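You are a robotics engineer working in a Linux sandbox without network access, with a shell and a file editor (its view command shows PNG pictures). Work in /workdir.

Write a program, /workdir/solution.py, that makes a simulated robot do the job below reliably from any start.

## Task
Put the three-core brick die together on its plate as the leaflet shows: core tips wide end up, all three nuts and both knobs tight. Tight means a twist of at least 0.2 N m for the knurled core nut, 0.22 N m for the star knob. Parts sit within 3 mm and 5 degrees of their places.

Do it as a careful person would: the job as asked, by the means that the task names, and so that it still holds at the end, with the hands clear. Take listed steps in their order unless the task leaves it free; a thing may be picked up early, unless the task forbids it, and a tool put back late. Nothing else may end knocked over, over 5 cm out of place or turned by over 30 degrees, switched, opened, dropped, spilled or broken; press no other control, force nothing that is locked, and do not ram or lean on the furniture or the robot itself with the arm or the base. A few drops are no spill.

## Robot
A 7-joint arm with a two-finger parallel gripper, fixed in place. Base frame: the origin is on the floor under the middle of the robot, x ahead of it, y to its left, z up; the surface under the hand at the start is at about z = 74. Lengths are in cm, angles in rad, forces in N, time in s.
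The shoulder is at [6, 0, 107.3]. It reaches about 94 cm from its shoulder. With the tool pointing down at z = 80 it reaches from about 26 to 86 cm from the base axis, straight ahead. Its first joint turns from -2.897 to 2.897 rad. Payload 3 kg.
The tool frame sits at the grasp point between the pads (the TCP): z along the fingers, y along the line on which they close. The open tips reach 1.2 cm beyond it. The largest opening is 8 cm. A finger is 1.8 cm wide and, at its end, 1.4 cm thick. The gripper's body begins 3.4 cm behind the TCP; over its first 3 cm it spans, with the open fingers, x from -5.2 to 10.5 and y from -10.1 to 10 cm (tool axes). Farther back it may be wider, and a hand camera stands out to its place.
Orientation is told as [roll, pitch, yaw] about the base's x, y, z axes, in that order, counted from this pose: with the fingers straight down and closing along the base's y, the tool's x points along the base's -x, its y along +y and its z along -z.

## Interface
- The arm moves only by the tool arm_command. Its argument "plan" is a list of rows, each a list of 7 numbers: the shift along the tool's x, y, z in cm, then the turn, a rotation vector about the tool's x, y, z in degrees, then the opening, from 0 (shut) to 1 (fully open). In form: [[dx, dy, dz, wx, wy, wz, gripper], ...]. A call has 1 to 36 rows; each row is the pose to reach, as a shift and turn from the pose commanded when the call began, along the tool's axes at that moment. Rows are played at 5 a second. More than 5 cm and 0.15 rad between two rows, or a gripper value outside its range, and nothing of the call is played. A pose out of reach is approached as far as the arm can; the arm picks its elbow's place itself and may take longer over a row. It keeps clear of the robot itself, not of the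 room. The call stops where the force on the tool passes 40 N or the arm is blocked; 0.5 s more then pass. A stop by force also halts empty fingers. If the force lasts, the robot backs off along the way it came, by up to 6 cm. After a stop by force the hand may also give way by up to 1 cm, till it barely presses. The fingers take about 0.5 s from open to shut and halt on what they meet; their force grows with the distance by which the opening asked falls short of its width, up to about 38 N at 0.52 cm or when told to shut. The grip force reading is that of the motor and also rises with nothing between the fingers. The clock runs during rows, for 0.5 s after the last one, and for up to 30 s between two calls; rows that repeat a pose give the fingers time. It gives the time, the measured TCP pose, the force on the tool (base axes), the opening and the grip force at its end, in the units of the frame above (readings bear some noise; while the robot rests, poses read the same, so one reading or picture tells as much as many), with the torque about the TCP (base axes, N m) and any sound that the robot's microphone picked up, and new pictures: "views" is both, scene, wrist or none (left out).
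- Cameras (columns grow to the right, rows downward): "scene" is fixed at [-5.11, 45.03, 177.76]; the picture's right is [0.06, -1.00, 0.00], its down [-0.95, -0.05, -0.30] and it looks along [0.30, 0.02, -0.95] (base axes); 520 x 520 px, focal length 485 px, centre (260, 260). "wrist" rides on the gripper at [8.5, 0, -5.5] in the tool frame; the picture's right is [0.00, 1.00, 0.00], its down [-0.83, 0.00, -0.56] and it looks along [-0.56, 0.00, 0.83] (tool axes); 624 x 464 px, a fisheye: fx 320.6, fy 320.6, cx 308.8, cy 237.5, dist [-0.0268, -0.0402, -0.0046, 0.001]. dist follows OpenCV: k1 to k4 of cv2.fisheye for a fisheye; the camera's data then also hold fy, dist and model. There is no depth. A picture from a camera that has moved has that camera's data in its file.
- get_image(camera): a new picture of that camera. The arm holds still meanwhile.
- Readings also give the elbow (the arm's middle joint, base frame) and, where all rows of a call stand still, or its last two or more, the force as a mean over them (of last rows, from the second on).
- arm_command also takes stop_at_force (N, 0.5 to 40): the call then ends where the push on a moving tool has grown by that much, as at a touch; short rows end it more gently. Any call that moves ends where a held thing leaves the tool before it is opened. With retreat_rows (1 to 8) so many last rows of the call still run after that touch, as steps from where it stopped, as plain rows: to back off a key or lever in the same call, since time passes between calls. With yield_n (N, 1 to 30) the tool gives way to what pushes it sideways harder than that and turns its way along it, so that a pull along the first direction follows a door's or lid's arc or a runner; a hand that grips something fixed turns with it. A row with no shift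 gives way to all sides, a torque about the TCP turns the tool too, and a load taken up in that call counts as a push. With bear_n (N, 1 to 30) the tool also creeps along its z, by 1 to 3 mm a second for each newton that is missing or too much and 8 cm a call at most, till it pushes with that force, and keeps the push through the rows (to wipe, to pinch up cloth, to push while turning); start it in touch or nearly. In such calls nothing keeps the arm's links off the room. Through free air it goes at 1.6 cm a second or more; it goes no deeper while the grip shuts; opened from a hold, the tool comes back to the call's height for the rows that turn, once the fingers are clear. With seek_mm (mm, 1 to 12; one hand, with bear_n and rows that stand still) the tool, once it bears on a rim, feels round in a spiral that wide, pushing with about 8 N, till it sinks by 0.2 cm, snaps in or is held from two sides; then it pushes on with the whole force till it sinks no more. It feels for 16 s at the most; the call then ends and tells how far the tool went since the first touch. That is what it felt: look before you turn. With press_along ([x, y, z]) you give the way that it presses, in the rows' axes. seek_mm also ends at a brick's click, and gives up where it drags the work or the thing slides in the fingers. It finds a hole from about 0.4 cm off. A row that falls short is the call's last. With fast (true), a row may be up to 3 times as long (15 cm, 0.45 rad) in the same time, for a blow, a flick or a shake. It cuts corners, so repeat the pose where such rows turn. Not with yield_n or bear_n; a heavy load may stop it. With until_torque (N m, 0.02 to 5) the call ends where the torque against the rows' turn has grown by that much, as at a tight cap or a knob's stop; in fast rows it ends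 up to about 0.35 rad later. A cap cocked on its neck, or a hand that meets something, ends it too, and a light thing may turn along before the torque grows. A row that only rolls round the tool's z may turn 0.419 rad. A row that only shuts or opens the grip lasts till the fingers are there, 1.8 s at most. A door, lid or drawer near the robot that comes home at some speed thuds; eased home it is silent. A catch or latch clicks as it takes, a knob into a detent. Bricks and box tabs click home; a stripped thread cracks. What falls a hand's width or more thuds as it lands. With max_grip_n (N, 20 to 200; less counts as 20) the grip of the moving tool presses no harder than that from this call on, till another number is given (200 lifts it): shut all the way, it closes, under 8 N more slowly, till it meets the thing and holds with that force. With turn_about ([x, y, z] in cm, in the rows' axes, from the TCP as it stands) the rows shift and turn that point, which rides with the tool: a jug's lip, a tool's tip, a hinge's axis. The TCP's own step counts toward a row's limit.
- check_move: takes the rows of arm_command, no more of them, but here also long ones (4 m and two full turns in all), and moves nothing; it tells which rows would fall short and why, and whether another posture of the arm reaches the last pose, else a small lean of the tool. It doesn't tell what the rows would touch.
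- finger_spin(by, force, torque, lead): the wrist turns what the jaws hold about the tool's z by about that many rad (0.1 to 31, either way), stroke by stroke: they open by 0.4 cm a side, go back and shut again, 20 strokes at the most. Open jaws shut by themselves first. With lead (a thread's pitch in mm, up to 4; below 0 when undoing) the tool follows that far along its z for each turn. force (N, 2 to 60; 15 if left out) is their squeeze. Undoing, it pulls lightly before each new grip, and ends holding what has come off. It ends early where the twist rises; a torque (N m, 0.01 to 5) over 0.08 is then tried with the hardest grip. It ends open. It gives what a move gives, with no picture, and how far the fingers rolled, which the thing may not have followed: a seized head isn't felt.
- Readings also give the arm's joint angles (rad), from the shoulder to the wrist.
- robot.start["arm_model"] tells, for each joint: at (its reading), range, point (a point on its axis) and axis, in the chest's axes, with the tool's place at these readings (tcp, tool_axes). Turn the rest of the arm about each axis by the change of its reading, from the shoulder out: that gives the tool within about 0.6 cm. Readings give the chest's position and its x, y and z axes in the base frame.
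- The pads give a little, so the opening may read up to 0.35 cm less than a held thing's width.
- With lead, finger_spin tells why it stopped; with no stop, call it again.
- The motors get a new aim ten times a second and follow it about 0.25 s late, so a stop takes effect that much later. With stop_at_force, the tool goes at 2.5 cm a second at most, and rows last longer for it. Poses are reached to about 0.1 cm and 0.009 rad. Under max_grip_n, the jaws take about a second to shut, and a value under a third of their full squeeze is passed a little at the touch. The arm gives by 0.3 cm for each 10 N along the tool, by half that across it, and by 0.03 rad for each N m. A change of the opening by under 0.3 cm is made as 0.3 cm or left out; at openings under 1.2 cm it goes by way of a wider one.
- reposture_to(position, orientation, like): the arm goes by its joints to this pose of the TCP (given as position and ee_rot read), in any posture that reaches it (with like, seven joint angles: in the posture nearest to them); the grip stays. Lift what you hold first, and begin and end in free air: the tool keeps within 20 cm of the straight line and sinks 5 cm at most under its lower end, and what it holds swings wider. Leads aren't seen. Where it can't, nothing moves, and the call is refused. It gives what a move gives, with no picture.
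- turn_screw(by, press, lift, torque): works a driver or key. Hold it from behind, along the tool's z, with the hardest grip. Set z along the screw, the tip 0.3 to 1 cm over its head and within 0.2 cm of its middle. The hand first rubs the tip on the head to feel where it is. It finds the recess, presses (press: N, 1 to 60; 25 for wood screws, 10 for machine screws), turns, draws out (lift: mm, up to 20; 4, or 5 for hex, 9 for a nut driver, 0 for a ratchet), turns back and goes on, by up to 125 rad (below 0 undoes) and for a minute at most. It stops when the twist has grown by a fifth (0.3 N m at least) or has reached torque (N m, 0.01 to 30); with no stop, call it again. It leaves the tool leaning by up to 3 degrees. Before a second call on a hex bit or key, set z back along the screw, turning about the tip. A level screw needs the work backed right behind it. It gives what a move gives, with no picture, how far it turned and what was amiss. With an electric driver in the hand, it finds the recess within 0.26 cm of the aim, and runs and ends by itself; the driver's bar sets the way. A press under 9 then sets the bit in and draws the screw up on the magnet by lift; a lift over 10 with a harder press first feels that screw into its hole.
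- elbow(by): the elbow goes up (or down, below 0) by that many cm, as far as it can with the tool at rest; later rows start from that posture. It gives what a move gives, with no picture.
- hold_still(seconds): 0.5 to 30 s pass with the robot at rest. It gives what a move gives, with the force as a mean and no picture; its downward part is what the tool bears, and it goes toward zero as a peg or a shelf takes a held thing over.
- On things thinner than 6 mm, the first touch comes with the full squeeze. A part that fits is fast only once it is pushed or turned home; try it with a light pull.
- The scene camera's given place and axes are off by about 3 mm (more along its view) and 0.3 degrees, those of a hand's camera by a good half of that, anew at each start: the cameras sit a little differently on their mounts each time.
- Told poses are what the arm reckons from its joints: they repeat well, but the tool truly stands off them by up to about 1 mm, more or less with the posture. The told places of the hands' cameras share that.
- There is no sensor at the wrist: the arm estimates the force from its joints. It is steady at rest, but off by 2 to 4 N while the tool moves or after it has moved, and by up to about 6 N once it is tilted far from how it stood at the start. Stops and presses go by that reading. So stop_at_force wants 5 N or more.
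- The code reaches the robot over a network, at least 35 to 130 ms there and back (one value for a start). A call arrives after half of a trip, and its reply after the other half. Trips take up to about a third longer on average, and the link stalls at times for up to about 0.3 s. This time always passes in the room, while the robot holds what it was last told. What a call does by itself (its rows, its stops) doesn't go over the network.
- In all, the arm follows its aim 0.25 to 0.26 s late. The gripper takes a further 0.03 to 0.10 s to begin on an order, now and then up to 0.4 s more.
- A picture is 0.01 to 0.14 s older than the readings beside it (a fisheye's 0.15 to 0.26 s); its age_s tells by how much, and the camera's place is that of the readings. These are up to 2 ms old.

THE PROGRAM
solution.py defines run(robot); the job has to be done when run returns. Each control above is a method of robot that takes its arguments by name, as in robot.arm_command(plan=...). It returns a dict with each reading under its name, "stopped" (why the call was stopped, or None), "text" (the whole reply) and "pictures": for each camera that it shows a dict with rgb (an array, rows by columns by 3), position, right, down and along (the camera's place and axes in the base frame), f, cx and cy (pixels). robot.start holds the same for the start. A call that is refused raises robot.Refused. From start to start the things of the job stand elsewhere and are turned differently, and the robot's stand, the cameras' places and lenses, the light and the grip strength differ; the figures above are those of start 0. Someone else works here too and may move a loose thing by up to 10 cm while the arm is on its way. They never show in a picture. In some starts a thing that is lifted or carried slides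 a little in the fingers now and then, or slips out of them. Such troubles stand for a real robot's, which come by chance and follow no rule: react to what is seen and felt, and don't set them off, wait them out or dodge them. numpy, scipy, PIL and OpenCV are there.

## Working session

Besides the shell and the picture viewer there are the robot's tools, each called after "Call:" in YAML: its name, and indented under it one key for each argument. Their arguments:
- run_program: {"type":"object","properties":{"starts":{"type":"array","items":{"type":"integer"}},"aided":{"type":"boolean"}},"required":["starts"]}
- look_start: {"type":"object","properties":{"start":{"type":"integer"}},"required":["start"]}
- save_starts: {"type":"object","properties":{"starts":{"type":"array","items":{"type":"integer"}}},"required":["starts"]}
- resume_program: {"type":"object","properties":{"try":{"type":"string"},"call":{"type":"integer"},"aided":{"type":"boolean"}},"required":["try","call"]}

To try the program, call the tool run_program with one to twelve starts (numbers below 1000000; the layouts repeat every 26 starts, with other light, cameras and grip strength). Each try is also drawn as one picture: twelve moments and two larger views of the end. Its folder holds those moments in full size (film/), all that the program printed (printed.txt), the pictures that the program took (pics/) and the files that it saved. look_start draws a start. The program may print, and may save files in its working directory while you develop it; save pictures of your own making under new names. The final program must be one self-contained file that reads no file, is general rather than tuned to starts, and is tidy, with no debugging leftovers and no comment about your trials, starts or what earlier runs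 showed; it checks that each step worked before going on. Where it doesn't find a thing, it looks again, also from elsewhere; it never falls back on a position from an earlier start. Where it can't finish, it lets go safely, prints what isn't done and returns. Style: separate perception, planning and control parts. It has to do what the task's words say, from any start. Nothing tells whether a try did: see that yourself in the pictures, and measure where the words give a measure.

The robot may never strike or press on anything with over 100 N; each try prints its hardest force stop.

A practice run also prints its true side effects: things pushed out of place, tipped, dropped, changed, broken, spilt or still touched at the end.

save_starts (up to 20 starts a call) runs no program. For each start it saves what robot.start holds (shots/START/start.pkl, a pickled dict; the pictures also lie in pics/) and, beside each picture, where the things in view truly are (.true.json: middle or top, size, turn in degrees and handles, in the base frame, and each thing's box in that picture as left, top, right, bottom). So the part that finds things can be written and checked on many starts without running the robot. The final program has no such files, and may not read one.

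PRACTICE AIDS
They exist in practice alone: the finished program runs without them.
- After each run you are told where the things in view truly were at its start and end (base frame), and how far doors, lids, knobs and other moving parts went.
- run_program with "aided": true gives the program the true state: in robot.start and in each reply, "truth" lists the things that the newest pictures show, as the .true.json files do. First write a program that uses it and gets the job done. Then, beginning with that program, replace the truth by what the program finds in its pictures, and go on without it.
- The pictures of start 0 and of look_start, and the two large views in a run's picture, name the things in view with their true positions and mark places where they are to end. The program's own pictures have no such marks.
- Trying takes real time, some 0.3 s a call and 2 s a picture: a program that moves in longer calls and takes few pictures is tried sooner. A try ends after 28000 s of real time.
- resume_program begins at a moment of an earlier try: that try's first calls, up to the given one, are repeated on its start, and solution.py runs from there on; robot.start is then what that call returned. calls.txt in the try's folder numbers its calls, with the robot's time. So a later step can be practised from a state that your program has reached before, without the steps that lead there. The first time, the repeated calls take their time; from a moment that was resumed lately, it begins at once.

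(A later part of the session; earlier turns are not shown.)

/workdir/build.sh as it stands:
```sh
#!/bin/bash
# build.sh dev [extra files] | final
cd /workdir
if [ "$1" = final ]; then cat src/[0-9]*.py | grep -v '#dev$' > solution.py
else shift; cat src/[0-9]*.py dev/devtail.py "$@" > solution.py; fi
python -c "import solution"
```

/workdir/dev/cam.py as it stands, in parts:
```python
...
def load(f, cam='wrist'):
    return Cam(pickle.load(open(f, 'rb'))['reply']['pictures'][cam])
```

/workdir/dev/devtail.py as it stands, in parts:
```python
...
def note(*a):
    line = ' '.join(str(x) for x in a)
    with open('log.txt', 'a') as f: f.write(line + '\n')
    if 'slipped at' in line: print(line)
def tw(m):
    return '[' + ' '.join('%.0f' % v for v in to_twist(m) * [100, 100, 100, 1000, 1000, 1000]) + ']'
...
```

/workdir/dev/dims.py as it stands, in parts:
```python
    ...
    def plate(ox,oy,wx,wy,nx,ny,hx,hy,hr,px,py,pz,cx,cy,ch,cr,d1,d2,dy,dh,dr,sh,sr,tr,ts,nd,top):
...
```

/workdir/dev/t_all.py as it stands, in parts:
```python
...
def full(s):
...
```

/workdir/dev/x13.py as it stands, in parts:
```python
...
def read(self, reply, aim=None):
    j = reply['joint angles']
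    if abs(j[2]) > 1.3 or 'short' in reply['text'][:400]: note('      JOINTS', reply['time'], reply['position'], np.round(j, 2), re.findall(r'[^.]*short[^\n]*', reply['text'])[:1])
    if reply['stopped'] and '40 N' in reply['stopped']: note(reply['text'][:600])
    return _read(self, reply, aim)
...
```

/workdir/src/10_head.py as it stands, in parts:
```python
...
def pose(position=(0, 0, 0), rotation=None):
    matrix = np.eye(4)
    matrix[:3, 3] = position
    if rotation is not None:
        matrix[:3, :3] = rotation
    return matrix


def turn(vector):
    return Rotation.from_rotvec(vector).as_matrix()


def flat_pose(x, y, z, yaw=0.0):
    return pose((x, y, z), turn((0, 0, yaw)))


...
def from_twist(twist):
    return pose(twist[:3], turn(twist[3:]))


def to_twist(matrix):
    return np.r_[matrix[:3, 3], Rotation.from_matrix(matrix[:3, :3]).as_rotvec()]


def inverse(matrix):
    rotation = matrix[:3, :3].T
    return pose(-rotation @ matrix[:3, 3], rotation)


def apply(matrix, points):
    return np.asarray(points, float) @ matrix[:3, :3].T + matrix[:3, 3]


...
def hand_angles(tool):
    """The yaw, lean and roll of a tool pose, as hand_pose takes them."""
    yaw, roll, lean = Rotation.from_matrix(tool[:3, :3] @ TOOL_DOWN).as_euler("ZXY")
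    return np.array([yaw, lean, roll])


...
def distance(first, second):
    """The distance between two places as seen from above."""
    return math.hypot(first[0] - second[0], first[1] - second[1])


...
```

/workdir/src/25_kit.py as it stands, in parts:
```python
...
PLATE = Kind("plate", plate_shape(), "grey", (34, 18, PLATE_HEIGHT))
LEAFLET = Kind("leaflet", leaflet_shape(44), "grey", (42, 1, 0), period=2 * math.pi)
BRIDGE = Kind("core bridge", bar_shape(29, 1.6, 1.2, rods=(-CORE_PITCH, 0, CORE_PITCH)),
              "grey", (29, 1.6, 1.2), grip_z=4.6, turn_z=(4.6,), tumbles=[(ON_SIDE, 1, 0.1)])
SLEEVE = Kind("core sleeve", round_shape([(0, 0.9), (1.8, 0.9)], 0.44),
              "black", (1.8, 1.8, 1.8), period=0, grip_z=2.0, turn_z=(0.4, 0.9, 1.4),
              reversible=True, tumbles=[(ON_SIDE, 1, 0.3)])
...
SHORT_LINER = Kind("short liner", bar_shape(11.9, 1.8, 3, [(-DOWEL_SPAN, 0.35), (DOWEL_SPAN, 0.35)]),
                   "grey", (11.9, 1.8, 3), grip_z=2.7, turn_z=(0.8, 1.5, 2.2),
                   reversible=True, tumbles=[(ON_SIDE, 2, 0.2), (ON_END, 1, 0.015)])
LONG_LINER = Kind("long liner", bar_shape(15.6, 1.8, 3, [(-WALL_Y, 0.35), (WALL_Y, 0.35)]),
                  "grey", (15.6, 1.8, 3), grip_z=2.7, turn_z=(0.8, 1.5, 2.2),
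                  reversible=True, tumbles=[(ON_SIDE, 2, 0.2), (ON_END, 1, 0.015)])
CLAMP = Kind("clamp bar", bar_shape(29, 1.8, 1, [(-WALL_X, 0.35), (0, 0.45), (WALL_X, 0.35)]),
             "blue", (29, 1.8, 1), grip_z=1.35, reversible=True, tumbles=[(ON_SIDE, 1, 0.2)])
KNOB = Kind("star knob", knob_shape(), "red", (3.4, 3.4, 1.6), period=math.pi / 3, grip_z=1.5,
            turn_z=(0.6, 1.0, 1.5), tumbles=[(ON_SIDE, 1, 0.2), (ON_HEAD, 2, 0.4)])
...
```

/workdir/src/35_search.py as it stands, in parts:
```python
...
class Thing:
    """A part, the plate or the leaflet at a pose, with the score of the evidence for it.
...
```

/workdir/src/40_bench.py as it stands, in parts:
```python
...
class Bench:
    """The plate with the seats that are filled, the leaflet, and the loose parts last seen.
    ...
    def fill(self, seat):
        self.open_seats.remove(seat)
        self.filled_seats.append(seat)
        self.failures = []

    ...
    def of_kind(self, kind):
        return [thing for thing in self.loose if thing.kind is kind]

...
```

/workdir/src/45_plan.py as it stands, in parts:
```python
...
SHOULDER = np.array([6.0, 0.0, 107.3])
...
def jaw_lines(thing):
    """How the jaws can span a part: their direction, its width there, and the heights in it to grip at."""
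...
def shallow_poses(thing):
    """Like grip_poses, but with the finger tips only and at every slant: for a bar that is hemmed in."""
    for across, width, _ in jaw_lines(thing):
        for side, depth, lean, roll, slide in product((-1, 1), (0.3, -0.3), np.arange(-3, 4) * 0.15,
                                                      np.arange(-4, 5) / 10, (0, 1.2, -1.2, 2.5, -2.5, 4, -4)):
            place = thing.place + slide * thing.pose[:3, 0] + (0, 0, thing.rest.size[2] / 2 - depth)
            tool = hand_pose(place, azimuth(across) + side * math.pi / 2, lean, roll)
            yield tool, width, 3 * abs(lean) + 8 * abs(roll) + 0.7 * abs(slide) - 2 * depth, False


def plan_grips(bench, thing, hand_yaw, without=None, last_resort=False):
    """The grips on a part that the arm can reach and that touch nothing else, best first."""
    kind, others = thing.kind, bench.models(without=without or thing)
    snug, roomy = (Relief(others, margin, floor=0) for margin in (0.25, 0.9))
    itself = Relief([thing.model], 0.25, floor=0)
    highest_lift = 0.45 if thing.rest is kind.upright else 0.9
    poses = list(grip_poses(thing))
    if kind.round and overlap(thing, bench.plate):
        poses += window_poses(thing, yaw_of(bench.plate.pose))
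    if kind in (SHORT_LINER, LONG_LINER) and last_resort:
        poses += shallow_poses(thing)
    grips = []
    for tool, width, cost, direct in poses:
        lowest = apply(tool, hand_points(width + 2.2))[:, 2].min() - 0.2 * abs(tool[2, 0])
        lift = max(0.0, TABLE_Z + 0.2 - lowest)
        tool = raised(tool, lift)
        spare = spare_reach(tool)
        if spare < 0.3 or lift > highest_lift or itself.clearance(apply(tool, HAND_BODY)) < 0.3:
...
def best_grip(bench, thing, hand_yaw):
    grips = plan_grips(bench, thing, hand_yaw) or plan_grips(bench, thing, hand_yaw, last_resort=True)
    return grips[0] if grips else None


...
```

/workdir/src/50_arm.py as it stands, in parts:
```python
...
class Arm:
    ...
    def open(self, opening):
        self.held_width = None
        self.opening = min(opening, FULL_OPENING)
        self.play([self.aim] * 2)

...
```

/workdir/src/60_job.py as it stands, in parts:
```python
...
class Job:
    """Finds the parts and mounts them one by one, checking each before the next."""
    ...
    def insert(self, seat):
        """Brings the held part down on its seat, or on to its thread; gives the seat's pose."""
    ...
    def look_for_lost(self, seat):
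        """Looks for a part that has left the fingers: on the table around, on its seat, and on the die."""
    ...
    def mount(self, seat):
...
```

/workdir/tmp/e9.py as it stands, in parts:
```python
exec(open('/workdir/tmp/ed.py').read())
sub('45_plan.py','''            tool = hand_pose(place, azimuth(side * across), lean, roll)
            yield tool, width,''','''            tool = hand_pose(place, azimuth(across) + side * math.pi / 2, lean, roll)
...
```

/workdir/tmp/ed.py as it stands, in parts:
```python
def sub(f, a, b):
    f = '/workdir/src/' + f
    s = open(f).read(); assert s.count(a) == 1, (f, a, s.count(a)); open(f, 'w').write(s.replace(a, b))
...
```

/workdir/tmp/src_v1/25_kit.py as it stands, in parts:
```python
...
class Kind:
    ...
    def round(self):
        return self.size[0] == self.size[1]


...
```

```bash
cd /workdir; cat dev/t2b.py dev/t_all.py dev/t_clamp.py; cat dev/lg.sh; cat dev/devtail.py; cat dev/dbg.py; ls runs | tail -30
```

```text
import sys; sys.path.insert(0,'/workdir/dev')
from t_all import *
rng=np.random.default_rng(int(sys.argv[1]))
for s in map(int,sys.argv[2:]):
  outs=[]
  for rep in range(6):
    b,lf=full(s); b.leaflet=Thing(LEAFLET,lf.pose@flat_pose(rng.uniform(-1,1),rng.uniform(-0.7,0.1),0,rng.uniform(-.02,.02)))
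    out=''
    for seat in list(b.open_seats):
        if seat.kind is CLAMP: break
        if b.of_kind(seat.kind):
            o,ok=chain(b,seat.kind,yaw_of(b.plate.pose)+1.57)
            if 'PUSH' in o or not ok: out+=' |'+seat.kind.name+o
            if not ok: break
        b.fill(seat)
    outs.append(out)
  print(s,outs,flush=True)
import sys; sys.path.insert(0,'/workdir/dev')
from t_clamp import *
def full(s):
    z=pickle.load(open(f'/workdir/shots/{s}/start.pkl','rb'))
    try: b,th=layout(s)
    except IndexError:
        sc=View(z['pictures']['scene']); P=None
        for d in sorted(glob.glob('/workdir/runs/*_start*')):
            try:
                if int(d.split('start')[1])%26==s: P=plate_of(d.split('/')[-1])[0]
            except Exception: pass
        if P is None: return None,None
        pickle.dump(P,open(f'/workdir/tmp/plate{s}.pkl','wb')); b,th=layout(s)
    lf=detect_leaflet(View(z['pictures']['scene']),b.plate)
    for k in range(4):
        for d in glob.glob(f'/workdir/runs/02[3-9]*_start{s+26*k}')+glob.glob(f'/workdir/runs/01[89]*_start{s+26*k}'):
            try: P,L=plate_of(d.split('/')[-1]); lf=Thing(LEAFLET,b.plate.pose@inverse(P)@L)
            except Exception: pass
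    if lf: b.leaflet=lf
    b.loose=th
    return b,lf
if __name__=='__main__':
  for s in map(int,sys.argv[1:]):
    b,lf=full(s)
    if b is None: print(s,'no plate'); continue
    t=time.time(); out=f'{s} leaf {lf and tw(inverse(b.plate.pose)@lf.pose)}'
    out+=' behind:'+str([(x.kind.name[:5],apply(inverse(b.plate.pose),x.place)[:2].round().tolist()) for x in b.loose if apply(inverse(b.plate.pose),x.place)[1]>9 and abs(apply(inverse(b.plate.pose),x.place)[0])<22])+'\n    '
    for seat in list(b.open_seats):
        if b.of_kind(seat.kind):
            o,ok=chain(b,seat.kind,yaw_of(b.plate.pose)+1.57)
            if not re.fullmatch(r' G0\(r\d+\)',o): out+=' |'+seat.kind.name+o
            if not ok: break
        b.fill(seat)
    print(out,'%.0fs'%(time.time()-t),flush=True)
import sys,time; sys.path.insert(0,'/workdir/dev')
from dbg import *
def layout(s):
    f=f'/workdir/tmp/plate{s}.pkl'
    if not os.path.exists(f):
        z=pickle.load(open(f'/workdir/shots/{s}/start.pkl','rb')); sc=View(z['pictures']['scene'])
        p=detect(sc,[PLATE],sc.on_level(sc.centre,TABLE_Z),35)[0]
        behind=p.pose[:3,1]@heading(bearing(p.place))>0
        pickle.dump(p.footing@flat_pose(0,0,0,0 if behind else math.pi),open(f,'wb'))
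    P=pickle.load(open(f,'rb')); T={}
    for f in glob.glob(f'/workdir/shots/{s}/pics/*.true.json'):
        for t in json.load(open(f))['things']: T[t['name'],tuple(t['centre'])]=t
    K={k.name:k for k in PARTS}
    th=[Thing(K[NM.get(t['name'],t['name'])],flat_pose(*t['centre'][:2],74,math.radians(t['yaw'])),1.0) for t in T.values() if NM.get(t['name'],t['name']) in K]
    b=Bench(Thing(PLATE,P),Thing(LEAFLET,P@flat_pose(0,21,0))); b.table=cv2.convexHull(np.array(apply(P,[(x,y,0) for x in(-50,50) for y in(-32,25)])[:,:2],np.float32))[:,0]
    return b,th
def chain(b,kind,yaw=0):
    out=''
    for step in range(6):
        g=plan_handling(b,b.of_kind(kind),yaw)
        if g is None: return out+' NONE',False
        th=g.thing; yaw=hand_angles(g.tool)[0]
        if isinstance(g,Push):
            d=g.end[:3,3]-g.tool[:3,3]; th.pose=g.outcome; out+=' PUSH%.0f(l%.2f r%.0f)'%(np.linalg.norm(d),hand_angles(g.tool)[1],distance(g.tool[:3,3],SHOULDER)); continue
        b.loose.remove(th); out+=' G%d(r%.0f)'%(g.regrips,distance(g.tool[:3,3],SHOULDER))
        if not g.regrips: return out,True
        r=plan_putting_down(b,kind,settle_in_jaws(kind,inverse(g.tool)@th.pose),g.tool)
        if r is None: return out+' NOSPOT',False
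        b.loose.append(r[1])
    return out+' LOOP',False
if __name__=='__main__':
  rng=np.random.default_rng(0)
  for s in map(int,sys.argv[2:]):
    for rep in range(int(sys.argv[1])):
        try: b,th=layout(s)
        except IndexError: print(s,'no plate'); break
        b.loose=[t for t in th if t.kind in (CLAMP,KNOB)]
        for seat in list(b.open_seats):
            if seat.kind not in (CLAMP,KNOB): b.fill(seat)
        if not b.of_kind(CLAMP): break
        if rep:
            c=min(b.of_kind(CLAMP),key=lambda t:distance(t.place,SHOULDER)); p0=c.pose
            for _ in range(200):
                c.pose=shifted(p0,rng.uniform(2,10)*heading(rng.uniform(0,6.3)))@flat_pose(0,0,0,rng.normal(0,0.15))
                if Relief(b.models(without=c),0.5).clearance(apply(c.pose,part_points(CLAMP)))>-0.05 and distance(c.place,SHOULDER)<30 and b.on_open_table(c): break
        t=time.time(); out=f'{s} '+str([round(distance(c.place,SHOULDER),1) for c in b.of_kind(CLAMP)])
        while b.of_kind(CLAMP):
            o,ok=chain(b,CLAMP); out+=' |'+o
            if not ok: break
            b.fill(b.open_seats[0])
        print(out,'%.0fs'%(time.time()-t),flush=True)
#!/bin/bash
# compact one-line-per-part log
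python - "$@" <<'P'
import sys,re
for d in sys.argv[1:]:
    print('==',d); out=''
    for l in open(f'/workdir/runs/{d}/log.txt'):
        l=l.rstrip(); s=l.strip()
        if l[0]!=' ' and ' t ' in l and not l.startswith('SETBACK'):
            print(out); out=l.split('[')[0].replace('core ','').replace(' liner','L').strip()+' t'+l.split(' t ')[-1].split('.')[0]+':'
        elif s.startswith('SLID'): out+=' SLID('+s[5:]+')'
        elif s.startswith('down'): out+=' d'+s.split()[1]
        elif s.startswith('felt'): out+=' f'+s.split()[1]
        elif s.startswith('sits'): out+=' s'+s.split()[1]
        elif s.startswith('spin'): out+=' sp%.0f'%float(s.split()[2])+('T' if 'rose' in s else '('+s[-8:-4]+')' if 'N m' in s else '')
        elif s.startswith('twist'): out+=' tw%s@%s%s'%(s.split()[1][1:],s.split()[2],s.split()[-1][0])
        elif s.startswith('Grip') and ' regrips 0' not in s: out+=' G(rest%s,%s)'%(s.split('rest ')[1][0],s.split('regrips ')[1][0])
        elif s.startswith('Push'): out+=' PUSH'
        elif s.startswith('aside'): out+=' ASIDE'+s.split('rest ')[1][0]
        elif s.startswith('seen None'): out+=' MOVED'
        elif s.startswith('SETBACK'): out+=' !'+s[8:70]
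        elif '40 N' in s or 'passed its' in s: out+=' F40'
        elif s.startswith('slipped'): out+=' SLIP'
        elif s.startswith('survey'): out+=' S'
        elif s.startswith('X'): out+=' {'+s[2:]+'}'
    print(out)
P


import pickle
np.set_printoptions(precision=2, suppress=True, linewidth=200)
_LOG, _N = [], [0]
def note(*a):
    line = ' '.join(str(x) for x in a)
    with open('log.txt', 'a') as f: f.write(line + '\n')
    if 'slipped at' in line: print(line)
def tw(m):
    return '[' + ' '.join('%.0f' % v for v in to_twist(m) * [100, 100, 100, 1000, 1000, 1000]) + ']'
def keep(view, arm):
    _N[0] += 1
    pic = dict(arm.reply['pictures']['wrist']); pic['rgb'] = cv2.imencode('.png', pic['rgb'])[1].tobytes()
    pickle.dump({'pic': pic, 'width': arm.width, 'err': arm.mount_error, 'truth': arm.reply.get('truth')}, open('v%03d.pkl' % _N[0], 'wb'))
    note('      (v%03d)' % _N[0])
    if _N[0] > 260: raise Stuck('dev cap')
def dev_skip(job):
    pass
def dev_hook(job, plan):
    pass
def dev_tight(job, kind, home):
    pass
import sys,glob,pickle,json,os
sys.path.insert(0,'/workdir/dev')
from sheet import sheet, br
_src=''.join(open(f).read() for f in sorted(glob.glob('/workdir/src/[0-9]*.py')))
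exec(compile(_src,'sol','exec'),globals())
np.set_printoptions(precision=3,suppress=True,linewidth=170)
def ld(f,err=None):
    z=pickle.load(open(f,'rb')); return View(z['reply']['pictures']['wrist'],z['last']['gripper_width'],err)
def overlay(view,matches,s=2,box=None,g=0.7):
    im=cv2.resize(br(view.rgb,g),None,fx=s,fy=s,interpolation=cv2.INTER_CUBIC)
    for e in matches:
        if e.view is not view: continue
        for k,p in enumerate(e.pixels):
            ok=e.offsets is None or (abs(e.offsets[k])<1 and e.strength[k]>0.5)
            q=np.round(((p+.5)*s-.5)*16).astype(int)
            cv2.circle(im,tuple(int(v) for v in q),16,(0,255,0) if ok else (255,0,255),-1,cv2.LINE_AA,4)
    if box is not None:
        x0,y0,x1,y1=[int(max(0,v)*s) for v in box]; im=im[y0:y1,x0:x1]
    return im
def crop(view,matches,P,half=60,s=3,g=0.7):
    u,v=view.project(np.array(P,float)); u=min(max(u,half),view.rgb.shape[1]-half); v=min(max(v,half),view.rgb.shape[0]-half)
    return overlay(view,matches,s,(int(u)-half,int(v)-half,int(u)+half,int(v)+half),g)
def note(*a): print(*a)
def tw(m): return '[' + ' '.join('%.0f' % v for v in to_twist(m) * [100, 100, 100, 1000, 1000, 1000]) + ']'
def lv(d,n):
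    z=pickle.load(open(f'/workdir/runs/{d}/v{n:03d}.pkl','rb')); p=z['pic']; p['rgb']=cv2.imdecode(np.frombuffer(p['rgb'],np.uint8),1)
    v=View(p,z['width'],z['err']); v.truth=z['truth']; return v
NM={'knurled core nut':'core nut'}
def plate_of(d):
    for l in open(f'/workdir/runs/{d}/log.txt'):
        if l.startswith('leaflet'):
            lf=np.array(l.split('[')[1].split(']')[0].split(),float)/[100,100,100,1000,1000,1000]
            P=from_twist(np.array(l.split('plate [')[1].split(']')[0].split(),float)); return P,P@from_twist(lf)
def show(v,th,fx=(),g=0.7):
    im=br(v.rgb,g).copy()
    for x in th:
        for p in visible_edges(v,*x.model,fx).pixels: im[int(round(p[1])),int(round(p[0]))]=(255,0,255)
        u=v.project(x.place).astype(int); cv2.putText(im,x.kind.name.replace('core ','')[:3]+'%.0f'%(100*x.score)+'*'*x.kind.rests.index(x.rest),(int(u[0])+8,int(u[1])),0,0.45,(0,255,0),1)
    return im
def vs_truth(v,x):
    c=[(np.linalg.norm(x.place[:2]-t['centre'][:2]),t) for t in v.truth or [] if NM.get(t['name'],t['name'])==x.kind.name]
    return min(c,key=lambda a:a[0])[0] if c else -1
import re,time
def after(d,text,k=0,nth=0):
    L=open(f'/workdir/runs/{d}/log.txt').read(); i=-1
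    for _ in range(nth+1): i=L.index(text,i+1)
    return int(re.findall(r'\(v(\d+)\)',L[i:])[k]) if k>=0 else int(re.findall(r'\(v(\d+)\)',L[:i])[k])
def look(cases,R0=16,cols=3):
    ims=[]
    for d,n,kinds in cases:
        v=lv(d,n); P,L=plate_of(d); fx=[(PLATE.shape,P),(LEAFLET.shape,L)]
        c=v.on_level(v.centre,TABLE_Z); R=27 if v.eye[2]>100 else R0
        t0=time.time(); th=detect(v,PARTS,c,R,fx,(),kinds)
        print(d,n,'%.0fs'%(time.time()-t0),[(x.kind.name[-6:],x.kind.rests.index(x.rest),round(float(x.score),2),round(float(x.place[2]),1),round(float(vs_truth(v,x)),2)) for x in th if x.kind in kinds])
        ims.append(show(v,th,fx))
    sheet(ims,cols)
def bench_of(d,upto,fallen=()):
    P,L=plate_of(d); b=Bench(Thing(PLATE,P),Thing(LEAFLET,L)); b.fallen=set(fallen)
    for n in upto:
        v=lv(d,n); b.update(v,v.on_level(v.centre,TABLE_Z),27 if v.eye[2]>100 else 16)
    return b
019_start19
019_start4
019_start8
020_start8
021_start8
022_start11
022_start12
022_start19
022_start8
023_start11
023_start12
023_start24
023_start8
024_start13
024_start2
024_start22
024_start9
025_start11
025_start12
025_start8
025_start9
026_start12
027_start36
027_start37
027_start38
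027_start39
027_start40
027_start41
027_start43
027_start44
```

```bash
cd /workdir; cat > dev/t19.py <<'E'
import sys; sys.path.insert(0,'/workdir/dev')
from t_all import *
s=int(sys.argv[1])
b,lf=full(s)
print('plate',to_twist(b.plate.pose),'leaflet',tw(inverse(b.plate.pose)@lf.pose))
for x in b.loose: print(x.kind.name, apply(inverse(b.plate.pose),x.place)[:2], 'r %.1f'%distance(x.place,SHOULDER), 'from leaflet', apply(inverse(lf.pose),x.place)[:2])
for dy in (0,-0.3,-0.5,-0.7,-1,-1.5):
    b.leaflet=Thing(LEAFLET,lf.pose@flat_pose(0,dy,0))
    print(dy,[(lambda g:(g.regrips,hand_angles(g.tool).round(2),round(g.cost,1)) if g else None)(best_grip(b,x,0)) for x in b.of_kind(SLEEVE)])
E
python dev/t19.py 19; ls shots/19/pics
```

```text
plate [ 45.331 -30.93   74.     -0.     -0.     -2.355] leaflet [138 1880 1 0 -0 -63]
core bridge [ -3.192 -12.98 ] r 37.8 from leaflet [ -2.563 -32.005]
core sleeve [30.682 -7.989] r 48.5 from leaflet [ 30.931 -24.891]
core tip [ 25.587 -12.934] r 41.7 from leaflet [ 26.157 -30.147]
core sleeve [28.801 23.337] r 76.5 from leaflet [27.081  6.255]
core tip [30.407  0.921] r 56.2 from leaflet [ 30.095 -16.016]
core sleeve [24.463 -4.024] r 49.3 from leaflet [ 24.474 -21.325]
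core tip [30.417 12.376] r 66.7 from leaflet [29.384 -4.583]
short liner [-28.855  -6.381] r 55.5 from leaflet [-28.589 -27.035]
short liner [-26.8    -1.221] r 58.5 from leaflet [-26.863 -21.756]
short liner [-31.243  11.723] r 71.8 from leaflet [-32.113  -9.117]
short liner [-17.099  13.266] r 67.0 from leaflet [-18.094  -6.687]
long liner [-28.091 -22.292] r 43.7 from leaflet [-26.825 -42.866]
clamp bar [ 18.294 -24.171] r 28.4 from leaflet [ 19.586 -41.821]
long liner [-31.83 -12.46] r 53.0 from leaflet [-31.176 -33.289]
clamp bar [ -0.156 -17.862] r 32.4 from leaflet [  0.775 -36.686]
core nut [ 24.875 -18.732] r 36.3 from leaflet [ 25.811 -35.978]
0 [(0, array([-0.01,  0.  ,  0.  ]), np.float64(0.2)), (np.int64(1), array([ 0.48, -0.3 ,  0.  ]), np.float64(12.6)), (0, array([-0.12,  0.  ,  0.  ]), np.float64(0.2))]
-0.3 [(0, array([-0.01,  0.  ,  0.  ]), np.float64(0.2)), (np.int64(1), array([ 0.48, -0.3 ,  0.  ]), np.float64(12.6)), (0, array([-0.12,  0.  ,  0.  ]), np.float64(0.2))]
-0.5 [(0, array([-0.01,  0.  ,  0.  ]), np.float64(0.2)), (np.int64(1), array([ 0.48, -0.3 ,  0.  ]), np.float64(12.6)), (0, array([-0.12,  0.  ,  0.  ]), np.float64(0.2))]
-0.7 [(0, array([-0.01,  0.  ,  0.  ]), np.float64(0.2)), (np.int64(1), array([ 0.74, -0.3 ,  0.  ]), np.float64(12.8)), (0, array([-0.12,  0.  ,  0.  ]), np.float64(0.2))]
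-1 [(0, array([-0.01,  0.  ,  0.  ]), np.float64(0.2)), (np.int64(1), array([ 0.48, -0.3 ,  0.  ]), np.float64(12.6)), (0, array([-0.12,  0.  ,  0.  ]), np.float64(0.2))]
-1.5 [(0, array([-0.01,  0.  ,  0.  ]), np.float64(0.2)), (np.int64(1), array([ 0.48, -0.3 ,  0.  ]), np.float64(12.6)), (0, array([-0.12,  0.  ,  0.  ]), np.float64(0.2))]
000_scene.json
000_scene.png
000_scene.true.json
000_wrist.json
000_wrist.png
000_wrist.true.json
```

View /workdir/shots/19/pics/000_scene.png

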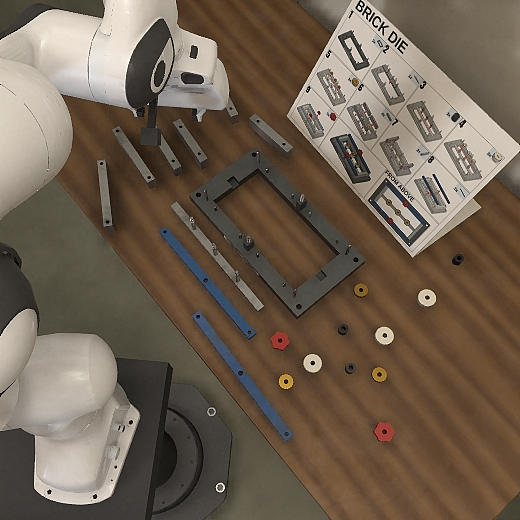

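```bash
cd /workdir; cat > tmp/e1.py <<'E'
exec(open('/workdir/tmp/ed.py').read())
sub('45_plan.py','''at every slant: for a bar that is hemmed in."""
    for across, width, _ in jaw_lines(thing):
        for side, depth, lean, roll, slide in product((-1, 1), (0.3, -0.3), np.arange(-3, 4) * 0.15,
                                                      np.arange(-4, 5) / 10, (0, 1.2, -1.2, 2.5, -2.5, 4, -4)):''',
'''at every slant: for a part that is hemmed in."""
    slides = (0,) if thing.kind.round else (0, 1.2, -1.2, 2.5, -2.5, 4, -4)
    for across, width, _ in jaw_lines(thing):
        for side, depth, lean, roll, slide in product((-1, 1), (0.3, -0.3), np.arange(-3, 4) * 0.15,
                                                      np.arange(-4, 5) / 10, slides):''')
sub('45_plan.py','if kind in (SHORT_LINER, LONG_LINER) and last_resort:','if last_resort and kind not in (BRIDGE, CLAMP):')
E
cat tmp/ed.py; python tmp/e1.py; time python dev/t2b.py 0 19 19 & python dev/t2b.py 1 0 2 18 20 ; wait
```

```text
def sub(f, a, b):
    f = '/workdir/src/' + f
    s = open(f).read(); assert s.count(a) == 1, (f, a, s.count(a)); open(f, 'w').write(s.replace(a, b))
def between(f, a, b, new):
    f = '/workdir/src/' + f
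    s = open(f).read(); assert s.count(a) == 1, (a, s.count(a)); i = s.index(a); j = s.index(b, i + 1) if b else len(s)
    open(f, 'w').write(s[:i] + new + s[j:])
0 ['', '', '', '', '', '']
19 ['', '', '', '', '', '']
2 ['', '', '', '', '', '']
19 ['', '', '', '', '', '']
18 ['', '', '', '', '', '']
20 ['', '', '', '', '', '']
real	0m59.881s
user	0m57.923s
sys	0m1.246s
```

```bash
cd /workdir; cat dev/x13.py; dev/lg.sh 027_start44 | tail -5; grep -n "slipped at" runs/027_start44/log.txt; awk '$0 ~ /12(0|1|2)[0-9]\./' runs/027_start44/calls.txt | cut -c1-150 | head -30; head -3 runs/027_start44/calls.txt | cut -c1-200
```

```text
_read = Arm.read
_J = [0]
def read(self, reply, aim=None):
    j = reply['joint angles']
    if abs(j[2]) > 1.3 or 'short' in reply['text'][:400]: note('      JOINTS', reply['time'], reply['position'], np.round(j, 2), re.findall(r'[^.]*short[^\n]*', reply['text'])[:1])
    if reply['stopped'] and '40 N' in reply['stopped']: note(reply['text'][:600])
    return _read(self, reply, aim)
import re
Arm.read = read
def x_work(self):
    self.survey()
    b = self.bench
    for seat in list(b.open_seats):
        if seat.kind is CLAMP:
            seat.pose = raised(seat.pose, -0.1)
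        elif seat.kind not in (KNOB, BRIDGE):
            b.open_seats.remove(seat)
            if seat.kind in (SHORT_LINER, LONG_LINER): ghosts.append(seat)
    for seat in list(b.open_seats)[:3]:
        note(seat.kind.name, seat.pose[:2, 3], 't', self.arm.reply['time'])
        self.mount(seat)
ghosts = []
_models = Bench.models
def models(self, without=None):
    return _models(self, without) + [(s.kind.shape, self.plate.pose @ s.pose) for s in ghosts]
Bench.models = models
Job.work = x_work
shortL t1046: d-0.00 s0.97
longL t1078: d-0.02 s0.91
longL t1114: d-0.04 s0.93
clamp bar t1148: d-0.02 s0.97
clamp bar t1180: PUSH !the part slipped out of the fingers SLIP S G(rest0,1) S S S S S S S S S PUSH S G(rest0,1) MOVED S S S S S S S S S PUSH MOVED S S S S S S S S S PUSH S S S S S S S S S PUSH S S S S S S S S S PUSH MOVED S S S S S S S S S PUSH !the clamp bar was not where it had been seen S S S S S S S S S PUSH MOVED S S S S S S S S S PUSH PUSH MOVED S S S S S S S S S PUSH S S S S S S PUSH MOVED S S S S S S S S S S S S S S S S S S S S S S S S G(rest0,1) S G(rest0,1) S S S S S S S S S PUSH !the clamp bar was not where it had been seen S S S S S S S S S S S S S S S S S G(rest0,1) MOVED S S S S S S S S S S G(rest0,1) S G(rest0,1) S
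213:   slipped at 960.9 [52.09 38.23 80.6 ] plate frame [-23.19  -6.63   6.61]
311:   slipped at 1211.5 [42.73 15.04 78.86] plate frame [  0.02 -15.93   4.87]
339 1201.1 s arm_command
340 1202.1 s arm_command
341 1203.7 s arm_command
342 1206.4 s arm_command
343 1207.4 s arm_command
344 1208.8 s arm_command
345 1211.5 s arm_command
346 1213.4 s arm_command
347 1214.8 s arm_command
348 1218.8 s arm_command
349 1219.8 s arm_command
350 1223.4 s arm_command
351 1224.3 s arm_command
1 5.7 s arm_command
2 6.7 s arm_command
3 9.7 s arm_command
```

```bash
cd /workdir; grep -n "^clamp\|^leaflet" runs/027_start44/log.txt; sed -n 296,318p runs/027_start44/log.txt | cut -c1-200
```

```text
8:leaflet [733 1943 1 0 0 113] mount [-0.02  0.14 -0.08 -0.    0.    0.  ] plate [58.6599 15.0232 73.991 -0.0001 0.0001 -1.5733]
285:clamp bar [0.  6.9] t 1148.7
299:clamp bar [ 0.  -6.9] t 1180.1
      (v083)
      plate 0.71 1268 [2 -4 3 3 1 -2]
      sits 0.97 120 [-0 3 -3 -0 0 3]
clamp bar [ 0.  -6.9] t 1180.1
   Push [41.   15.02 74.5 ] rest 0 r 38 turn 2.76 [0.2 0. ] open 6.0 regrips 0 cost 0.0
      (v084)
      seen (1.1, 0, array([-0.06,  0.01,  0.03]))
   Grip [37.9  15.04 74.53] rest 0 r 35 turn 1.13 [0. 0.] open 4.0 regrips 0 cost 0.8
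      (v085)
      seen (1.1, 0, array([ 0.06, -0.  ,  0.  ]))
      (v086)
      at part 1.00 1.00 [1 -1 -1 -0 -0 0]
      width 1.79 1.8
      stopped: row 11: the held thing left the tool; the commanded pose is now  [42.73, 15.04, 78.86] [-2.3, -2.2, -0.6] 0.0
SETBACK the part slipped out of the fingers
   slipped at 1211.5 [42.73 15.04 78.86] plate frame [  0.02 -15.93   4.87]
      (v087)
      (v088)
  survey (np.float64(-1.16440388159924), np.float64(-13.124387646987131)) [0, 0, 0, 0, 0, 0, 1, 2]
   Grip [41.95 14.97 75.23] rest 0 r 39 turn 1.22 [0. 0.] open 4.0 regrips 1 cost 14.1
      (v089)
      seen (0.48, 0, array([-0.07, -0.51,  0.57]))
      (v090)
```

```bash
cd /workdir; python - <<'E'
import pickle,numpy as np
z=pickle.load(open('runs/027_start44/v086.pkl','rb')); print(z['err'].round(5).tolist())
open('dev/x16.py','w').write('''

def x_work(self):
    P = from_twist(np.array([58.6599, 15.0232, 73.991, -0.0001, 0.0001, -1.5733]))
    self.bench = b = Bench(Thing(PLATE, P), Thing(LEAFLET, P @ flat_pose(7.33, 19.43, 0, 0.113)))
    b.table = cv2.convexHull(np.array(apply(P, [(x, y, 0) for x in (-50, 50) for y in (-32, 25)])[:, :2], np.float32))[:, 0]
    self.arm.mount_error = np.array(%r)
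    for seat in list(b.open_seats):
        if seat.kind is not KNOB and not (seat.kind is CLAMP and seat.pose[1, 3] < 0): b.fill(seat)
    self.in_hand = pose((0, 0, 1.35), turn((math.pi, 0, 0)))
    self.arm.opening = 0.0
    self.look_for_lost(b.open_seats[0])
    for seat in list(b.open_seats):
        note(seat.kind.name, seat.pose[:2, 3], 't', self.arm.reply['time'])
        self.mount(seat)
Job.work = x_work
''' % z['err'].round(5).tolist())
E
./build.sh dev dev/x16.py
```

```text
[-0.02213, 0.14105, -0.08002, -0.00276, 0.00061, 0.00043]
```

Call:
resume_program:
  try: "027_start44"
  call: 345
  aided: true

```text
start 44: the program ran to its end; ended at 1690 s after 101 calls; force stops 0; side effects: none; picture: runs/028_start44/film.png
truly, at the start (base frame, cm): core bridge middle [45.5, 16.6, 77.1], turned -95.0 degrees; core sleeve middle [81.7, -18.4, 74.9], turned -5.0 degrees; core tip middle [46.8, -14.8, 75.1], turned -65.0 degrees; core sleeve middle [62.8, -33.1, 74.9], turned -116.0 degrees; core tip middle [60.7, -7.5, 75.1], turned -87.0 degrees; core sleeve middle [57.6, -30.8, 74.9], turned 4.0 degrees; core tip middle [55.1, -8.4, 75.1], turned -116.0 degrees; short liner middle [52.2, 40.8, 75.5], turned -92.0 degrees; short liner middle [56.0, 45.8, 75.5], turned -89.0 degrees; short liner middle [59.9, 40.8, 75.5], turned -87.0 degrees; short liner middle [72.3, 41.9, 75.5], turned -13.0 degrees; long liner middle [37.4, 44.6, 75.5], turned -94.0 degrees; clamp bar middle [34.2, 14.8, 74.5], turned -91.0 degrees; long liner middle [44.6, 42.0, 75.5], turned -106.0 degrees; clamp bar middle [41.0, 15.0, 74.5], turned -90.0 degrees; knurled core nut middle [45.5, -8.6, 74.6], turned -28.0 degrees
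truly, at the end (base frame, cm): core bridge middle [58.7, 14.9, 78.0], turned -90.0 degrees; core tip middle [58.7, 22.1, 79.0], turned -51.0 degrees; core tip middle [58.6, 7.7, 79.0], turned -168.0 degrees; core tip middle [58.7, 14.9, 79.0], turned -117.0 degrees; short liner middle [65.6, 21.6, 77.7], turned -90.0 degrees; short liner middle [51.8, 8.3, 77.7], turned -90.0 degrees; short liner middle [51.8, 21.7, 77.7], turned -90.0 degrees; short liner middle [65.6, 8.3, 77.7], turned -90.0 degrees; long liner middle [58.7, 28.6, 77.7], turned -180.0 degrees; clamp bar middle [65.6, 14.9, 79.7], turned -90.0 degrees; long liner middle [58.7, 1.4, 77.7], turned -180.0 degrees; clamp bar middle [51.8, 15.0, 79.7], turned -90.0 degrees; knurled core nut middle [58.7, 22.1, 80.8], turned -33.0 degrees; knurled core nut middle [58.7, 14.9, 80.8], turned -122.0 degrees; knurled core nut middle [58.6, 7.7, 80.8], turned -76.0 degrees; star knob middle [51.8, 15.0, 81.0], turned 139.0 degrees
   slipped at 1211.5 [42.74 15.04 78.83] plate frame [  0.02 -15.92   4.84]
The die is assembled, with its nuts and knobs tight.
```

```bash
cd /workdir; cut -c1-170 runs/028_start44/log.txt | head -50
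```

```text
      stopped: row 11: the held thing left the tool; the commanded pose is now  [42.74, 15.04, 78.83] [-2.3, -2.2, -0.6] 0.0
   slipped at 1211.5 [42.74 15.04 78.83] plate frame [  0.02 -15.92   4.84]
      (v001)
clamp bar [ 0.  -6.9] t 1219.8
   Push [42.26 15.   74.9 ] rest 1 r 39 turn -0.43 [0. 0.] open 6.0 regrips 0 cost 0.0
      (v002)
      seen (1.07, 1, array([0.04, 0.03, 0.  ]))
   Push [43.73 14.97 74.5 ] rest 0 r 41 turn 2.77 [0.2 0. ] open 6.0 regrips 0 cost 0.0
      (v003)
      seen (1.1, 0, array([0.25, 0.01, 0.02]))
   Grip [38.02 15.07 74.52] rest 0 r 35 turn 1.11 [0. 0.] open 4.0 regrips 0 cost 0.8
      (v004)
      seen (1.1, 0, array([ 0.08,  0.05, -0.  ]))
      (v005)
      at part 1.00 1.00 [1 0 -1 0 -0 -0]
      width 1.79 1.8
      (v006)
      in hand clamp bar firm 1.00 [-0 1 0 -0 -2 3]
      plate 0.81 832 [6 -2 5 -1 -1 -2]
      down -0.01 [-2.2, -1.3, -2.7] [ 0.04  0.   -0.01]
      (v007)
      plate 0.72 1279 [4 5 -0 -0 0 -1]
      sits 0.98 122 [1 -4 4 0 -1 -3]
star knob [ 0.  -6.9] t 1283.3
      (v008)
  survey (np.float64(0.04042710048074305), np.float64(-6.8815409981267734)) [0, 0, 0, 0, 0, 0, 0, 1]
   Grip [38.38 -6.21 74.8 ] rest 0 r 33 turn 0.26 [0. 0.] open 5.6 regrips 0 cost 0.1
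      (v009)
      seen (1.03, 0, array([ 0.08,  0.01, -0.  ]))
      (v010)
      at part 0.78 0.67 [-4 -0 7 -0 0 -3]
      width 3.31 3.4
      (v011)
      in hand star knob firm 0.74 [-1 1 -0 0 2 15]
      plate 0.84 1192 [4 6 1 -0 0 -2]
      down 0.03 [-3.5, -1.7, 6.3] [0.01 0.05 0.83]
      spin 1379.5 17.802 7 [51.8, 15.06, 82.18] [-0.007, 0.007, -2.184] 5.11 None
      twist 0.3 1.20 35.2 False
      spin 1459.1 18.151 7 [51.86, 15.03, 81.7] [-0.012, -0.012, -2.147] 5.08 None
      twist 0.3 0.84 34.8 True
      twist 0.45 0.23 35.3 True
      twist 0.45 0.25 34.9 True
      (v012)
      plate 0.80 1693 [6 3 1 0 1 -1]
      sits 0.97 71 [-5 1 2 -0 -0 -190]
star knob [0.  6.9] t 1486.6
   Grip [ 36.74 -15.42  74.8 ] rest 0 r 34 turn 0.79 [0. 0.] open 5.6 regrips 0 cost 0.1
      (v013)
      seen (1.1, 0, array([ 0.05,  0.03, -0.  ]))
      (v014)
```

View /workdir/runs/028_start44/film.png

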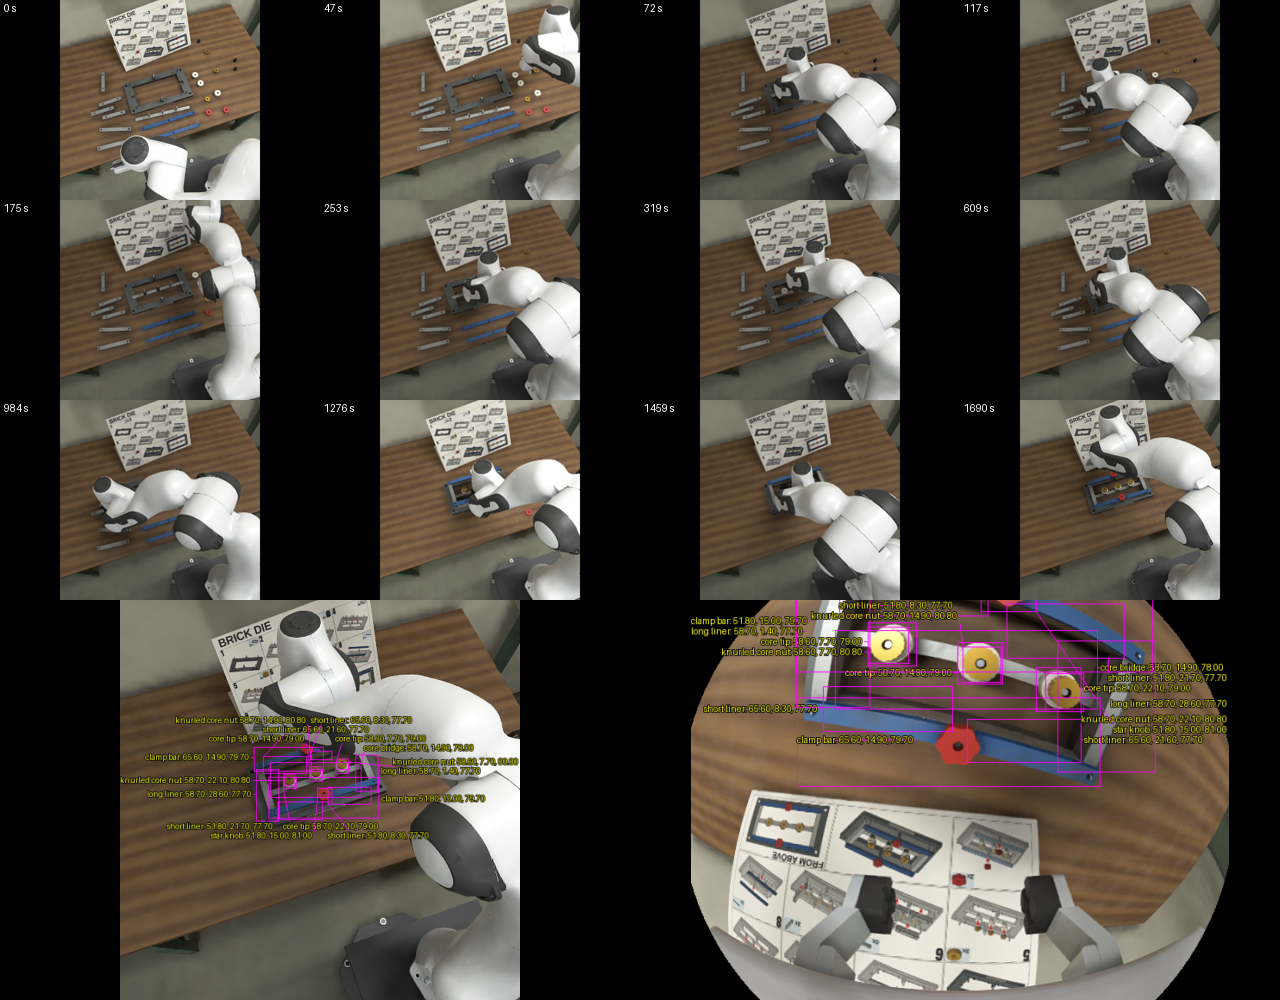

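```bash
cd /workdir; ./build.sh dev; cp -r src tmp/src_bak_1750
```

```text
(no output)
```

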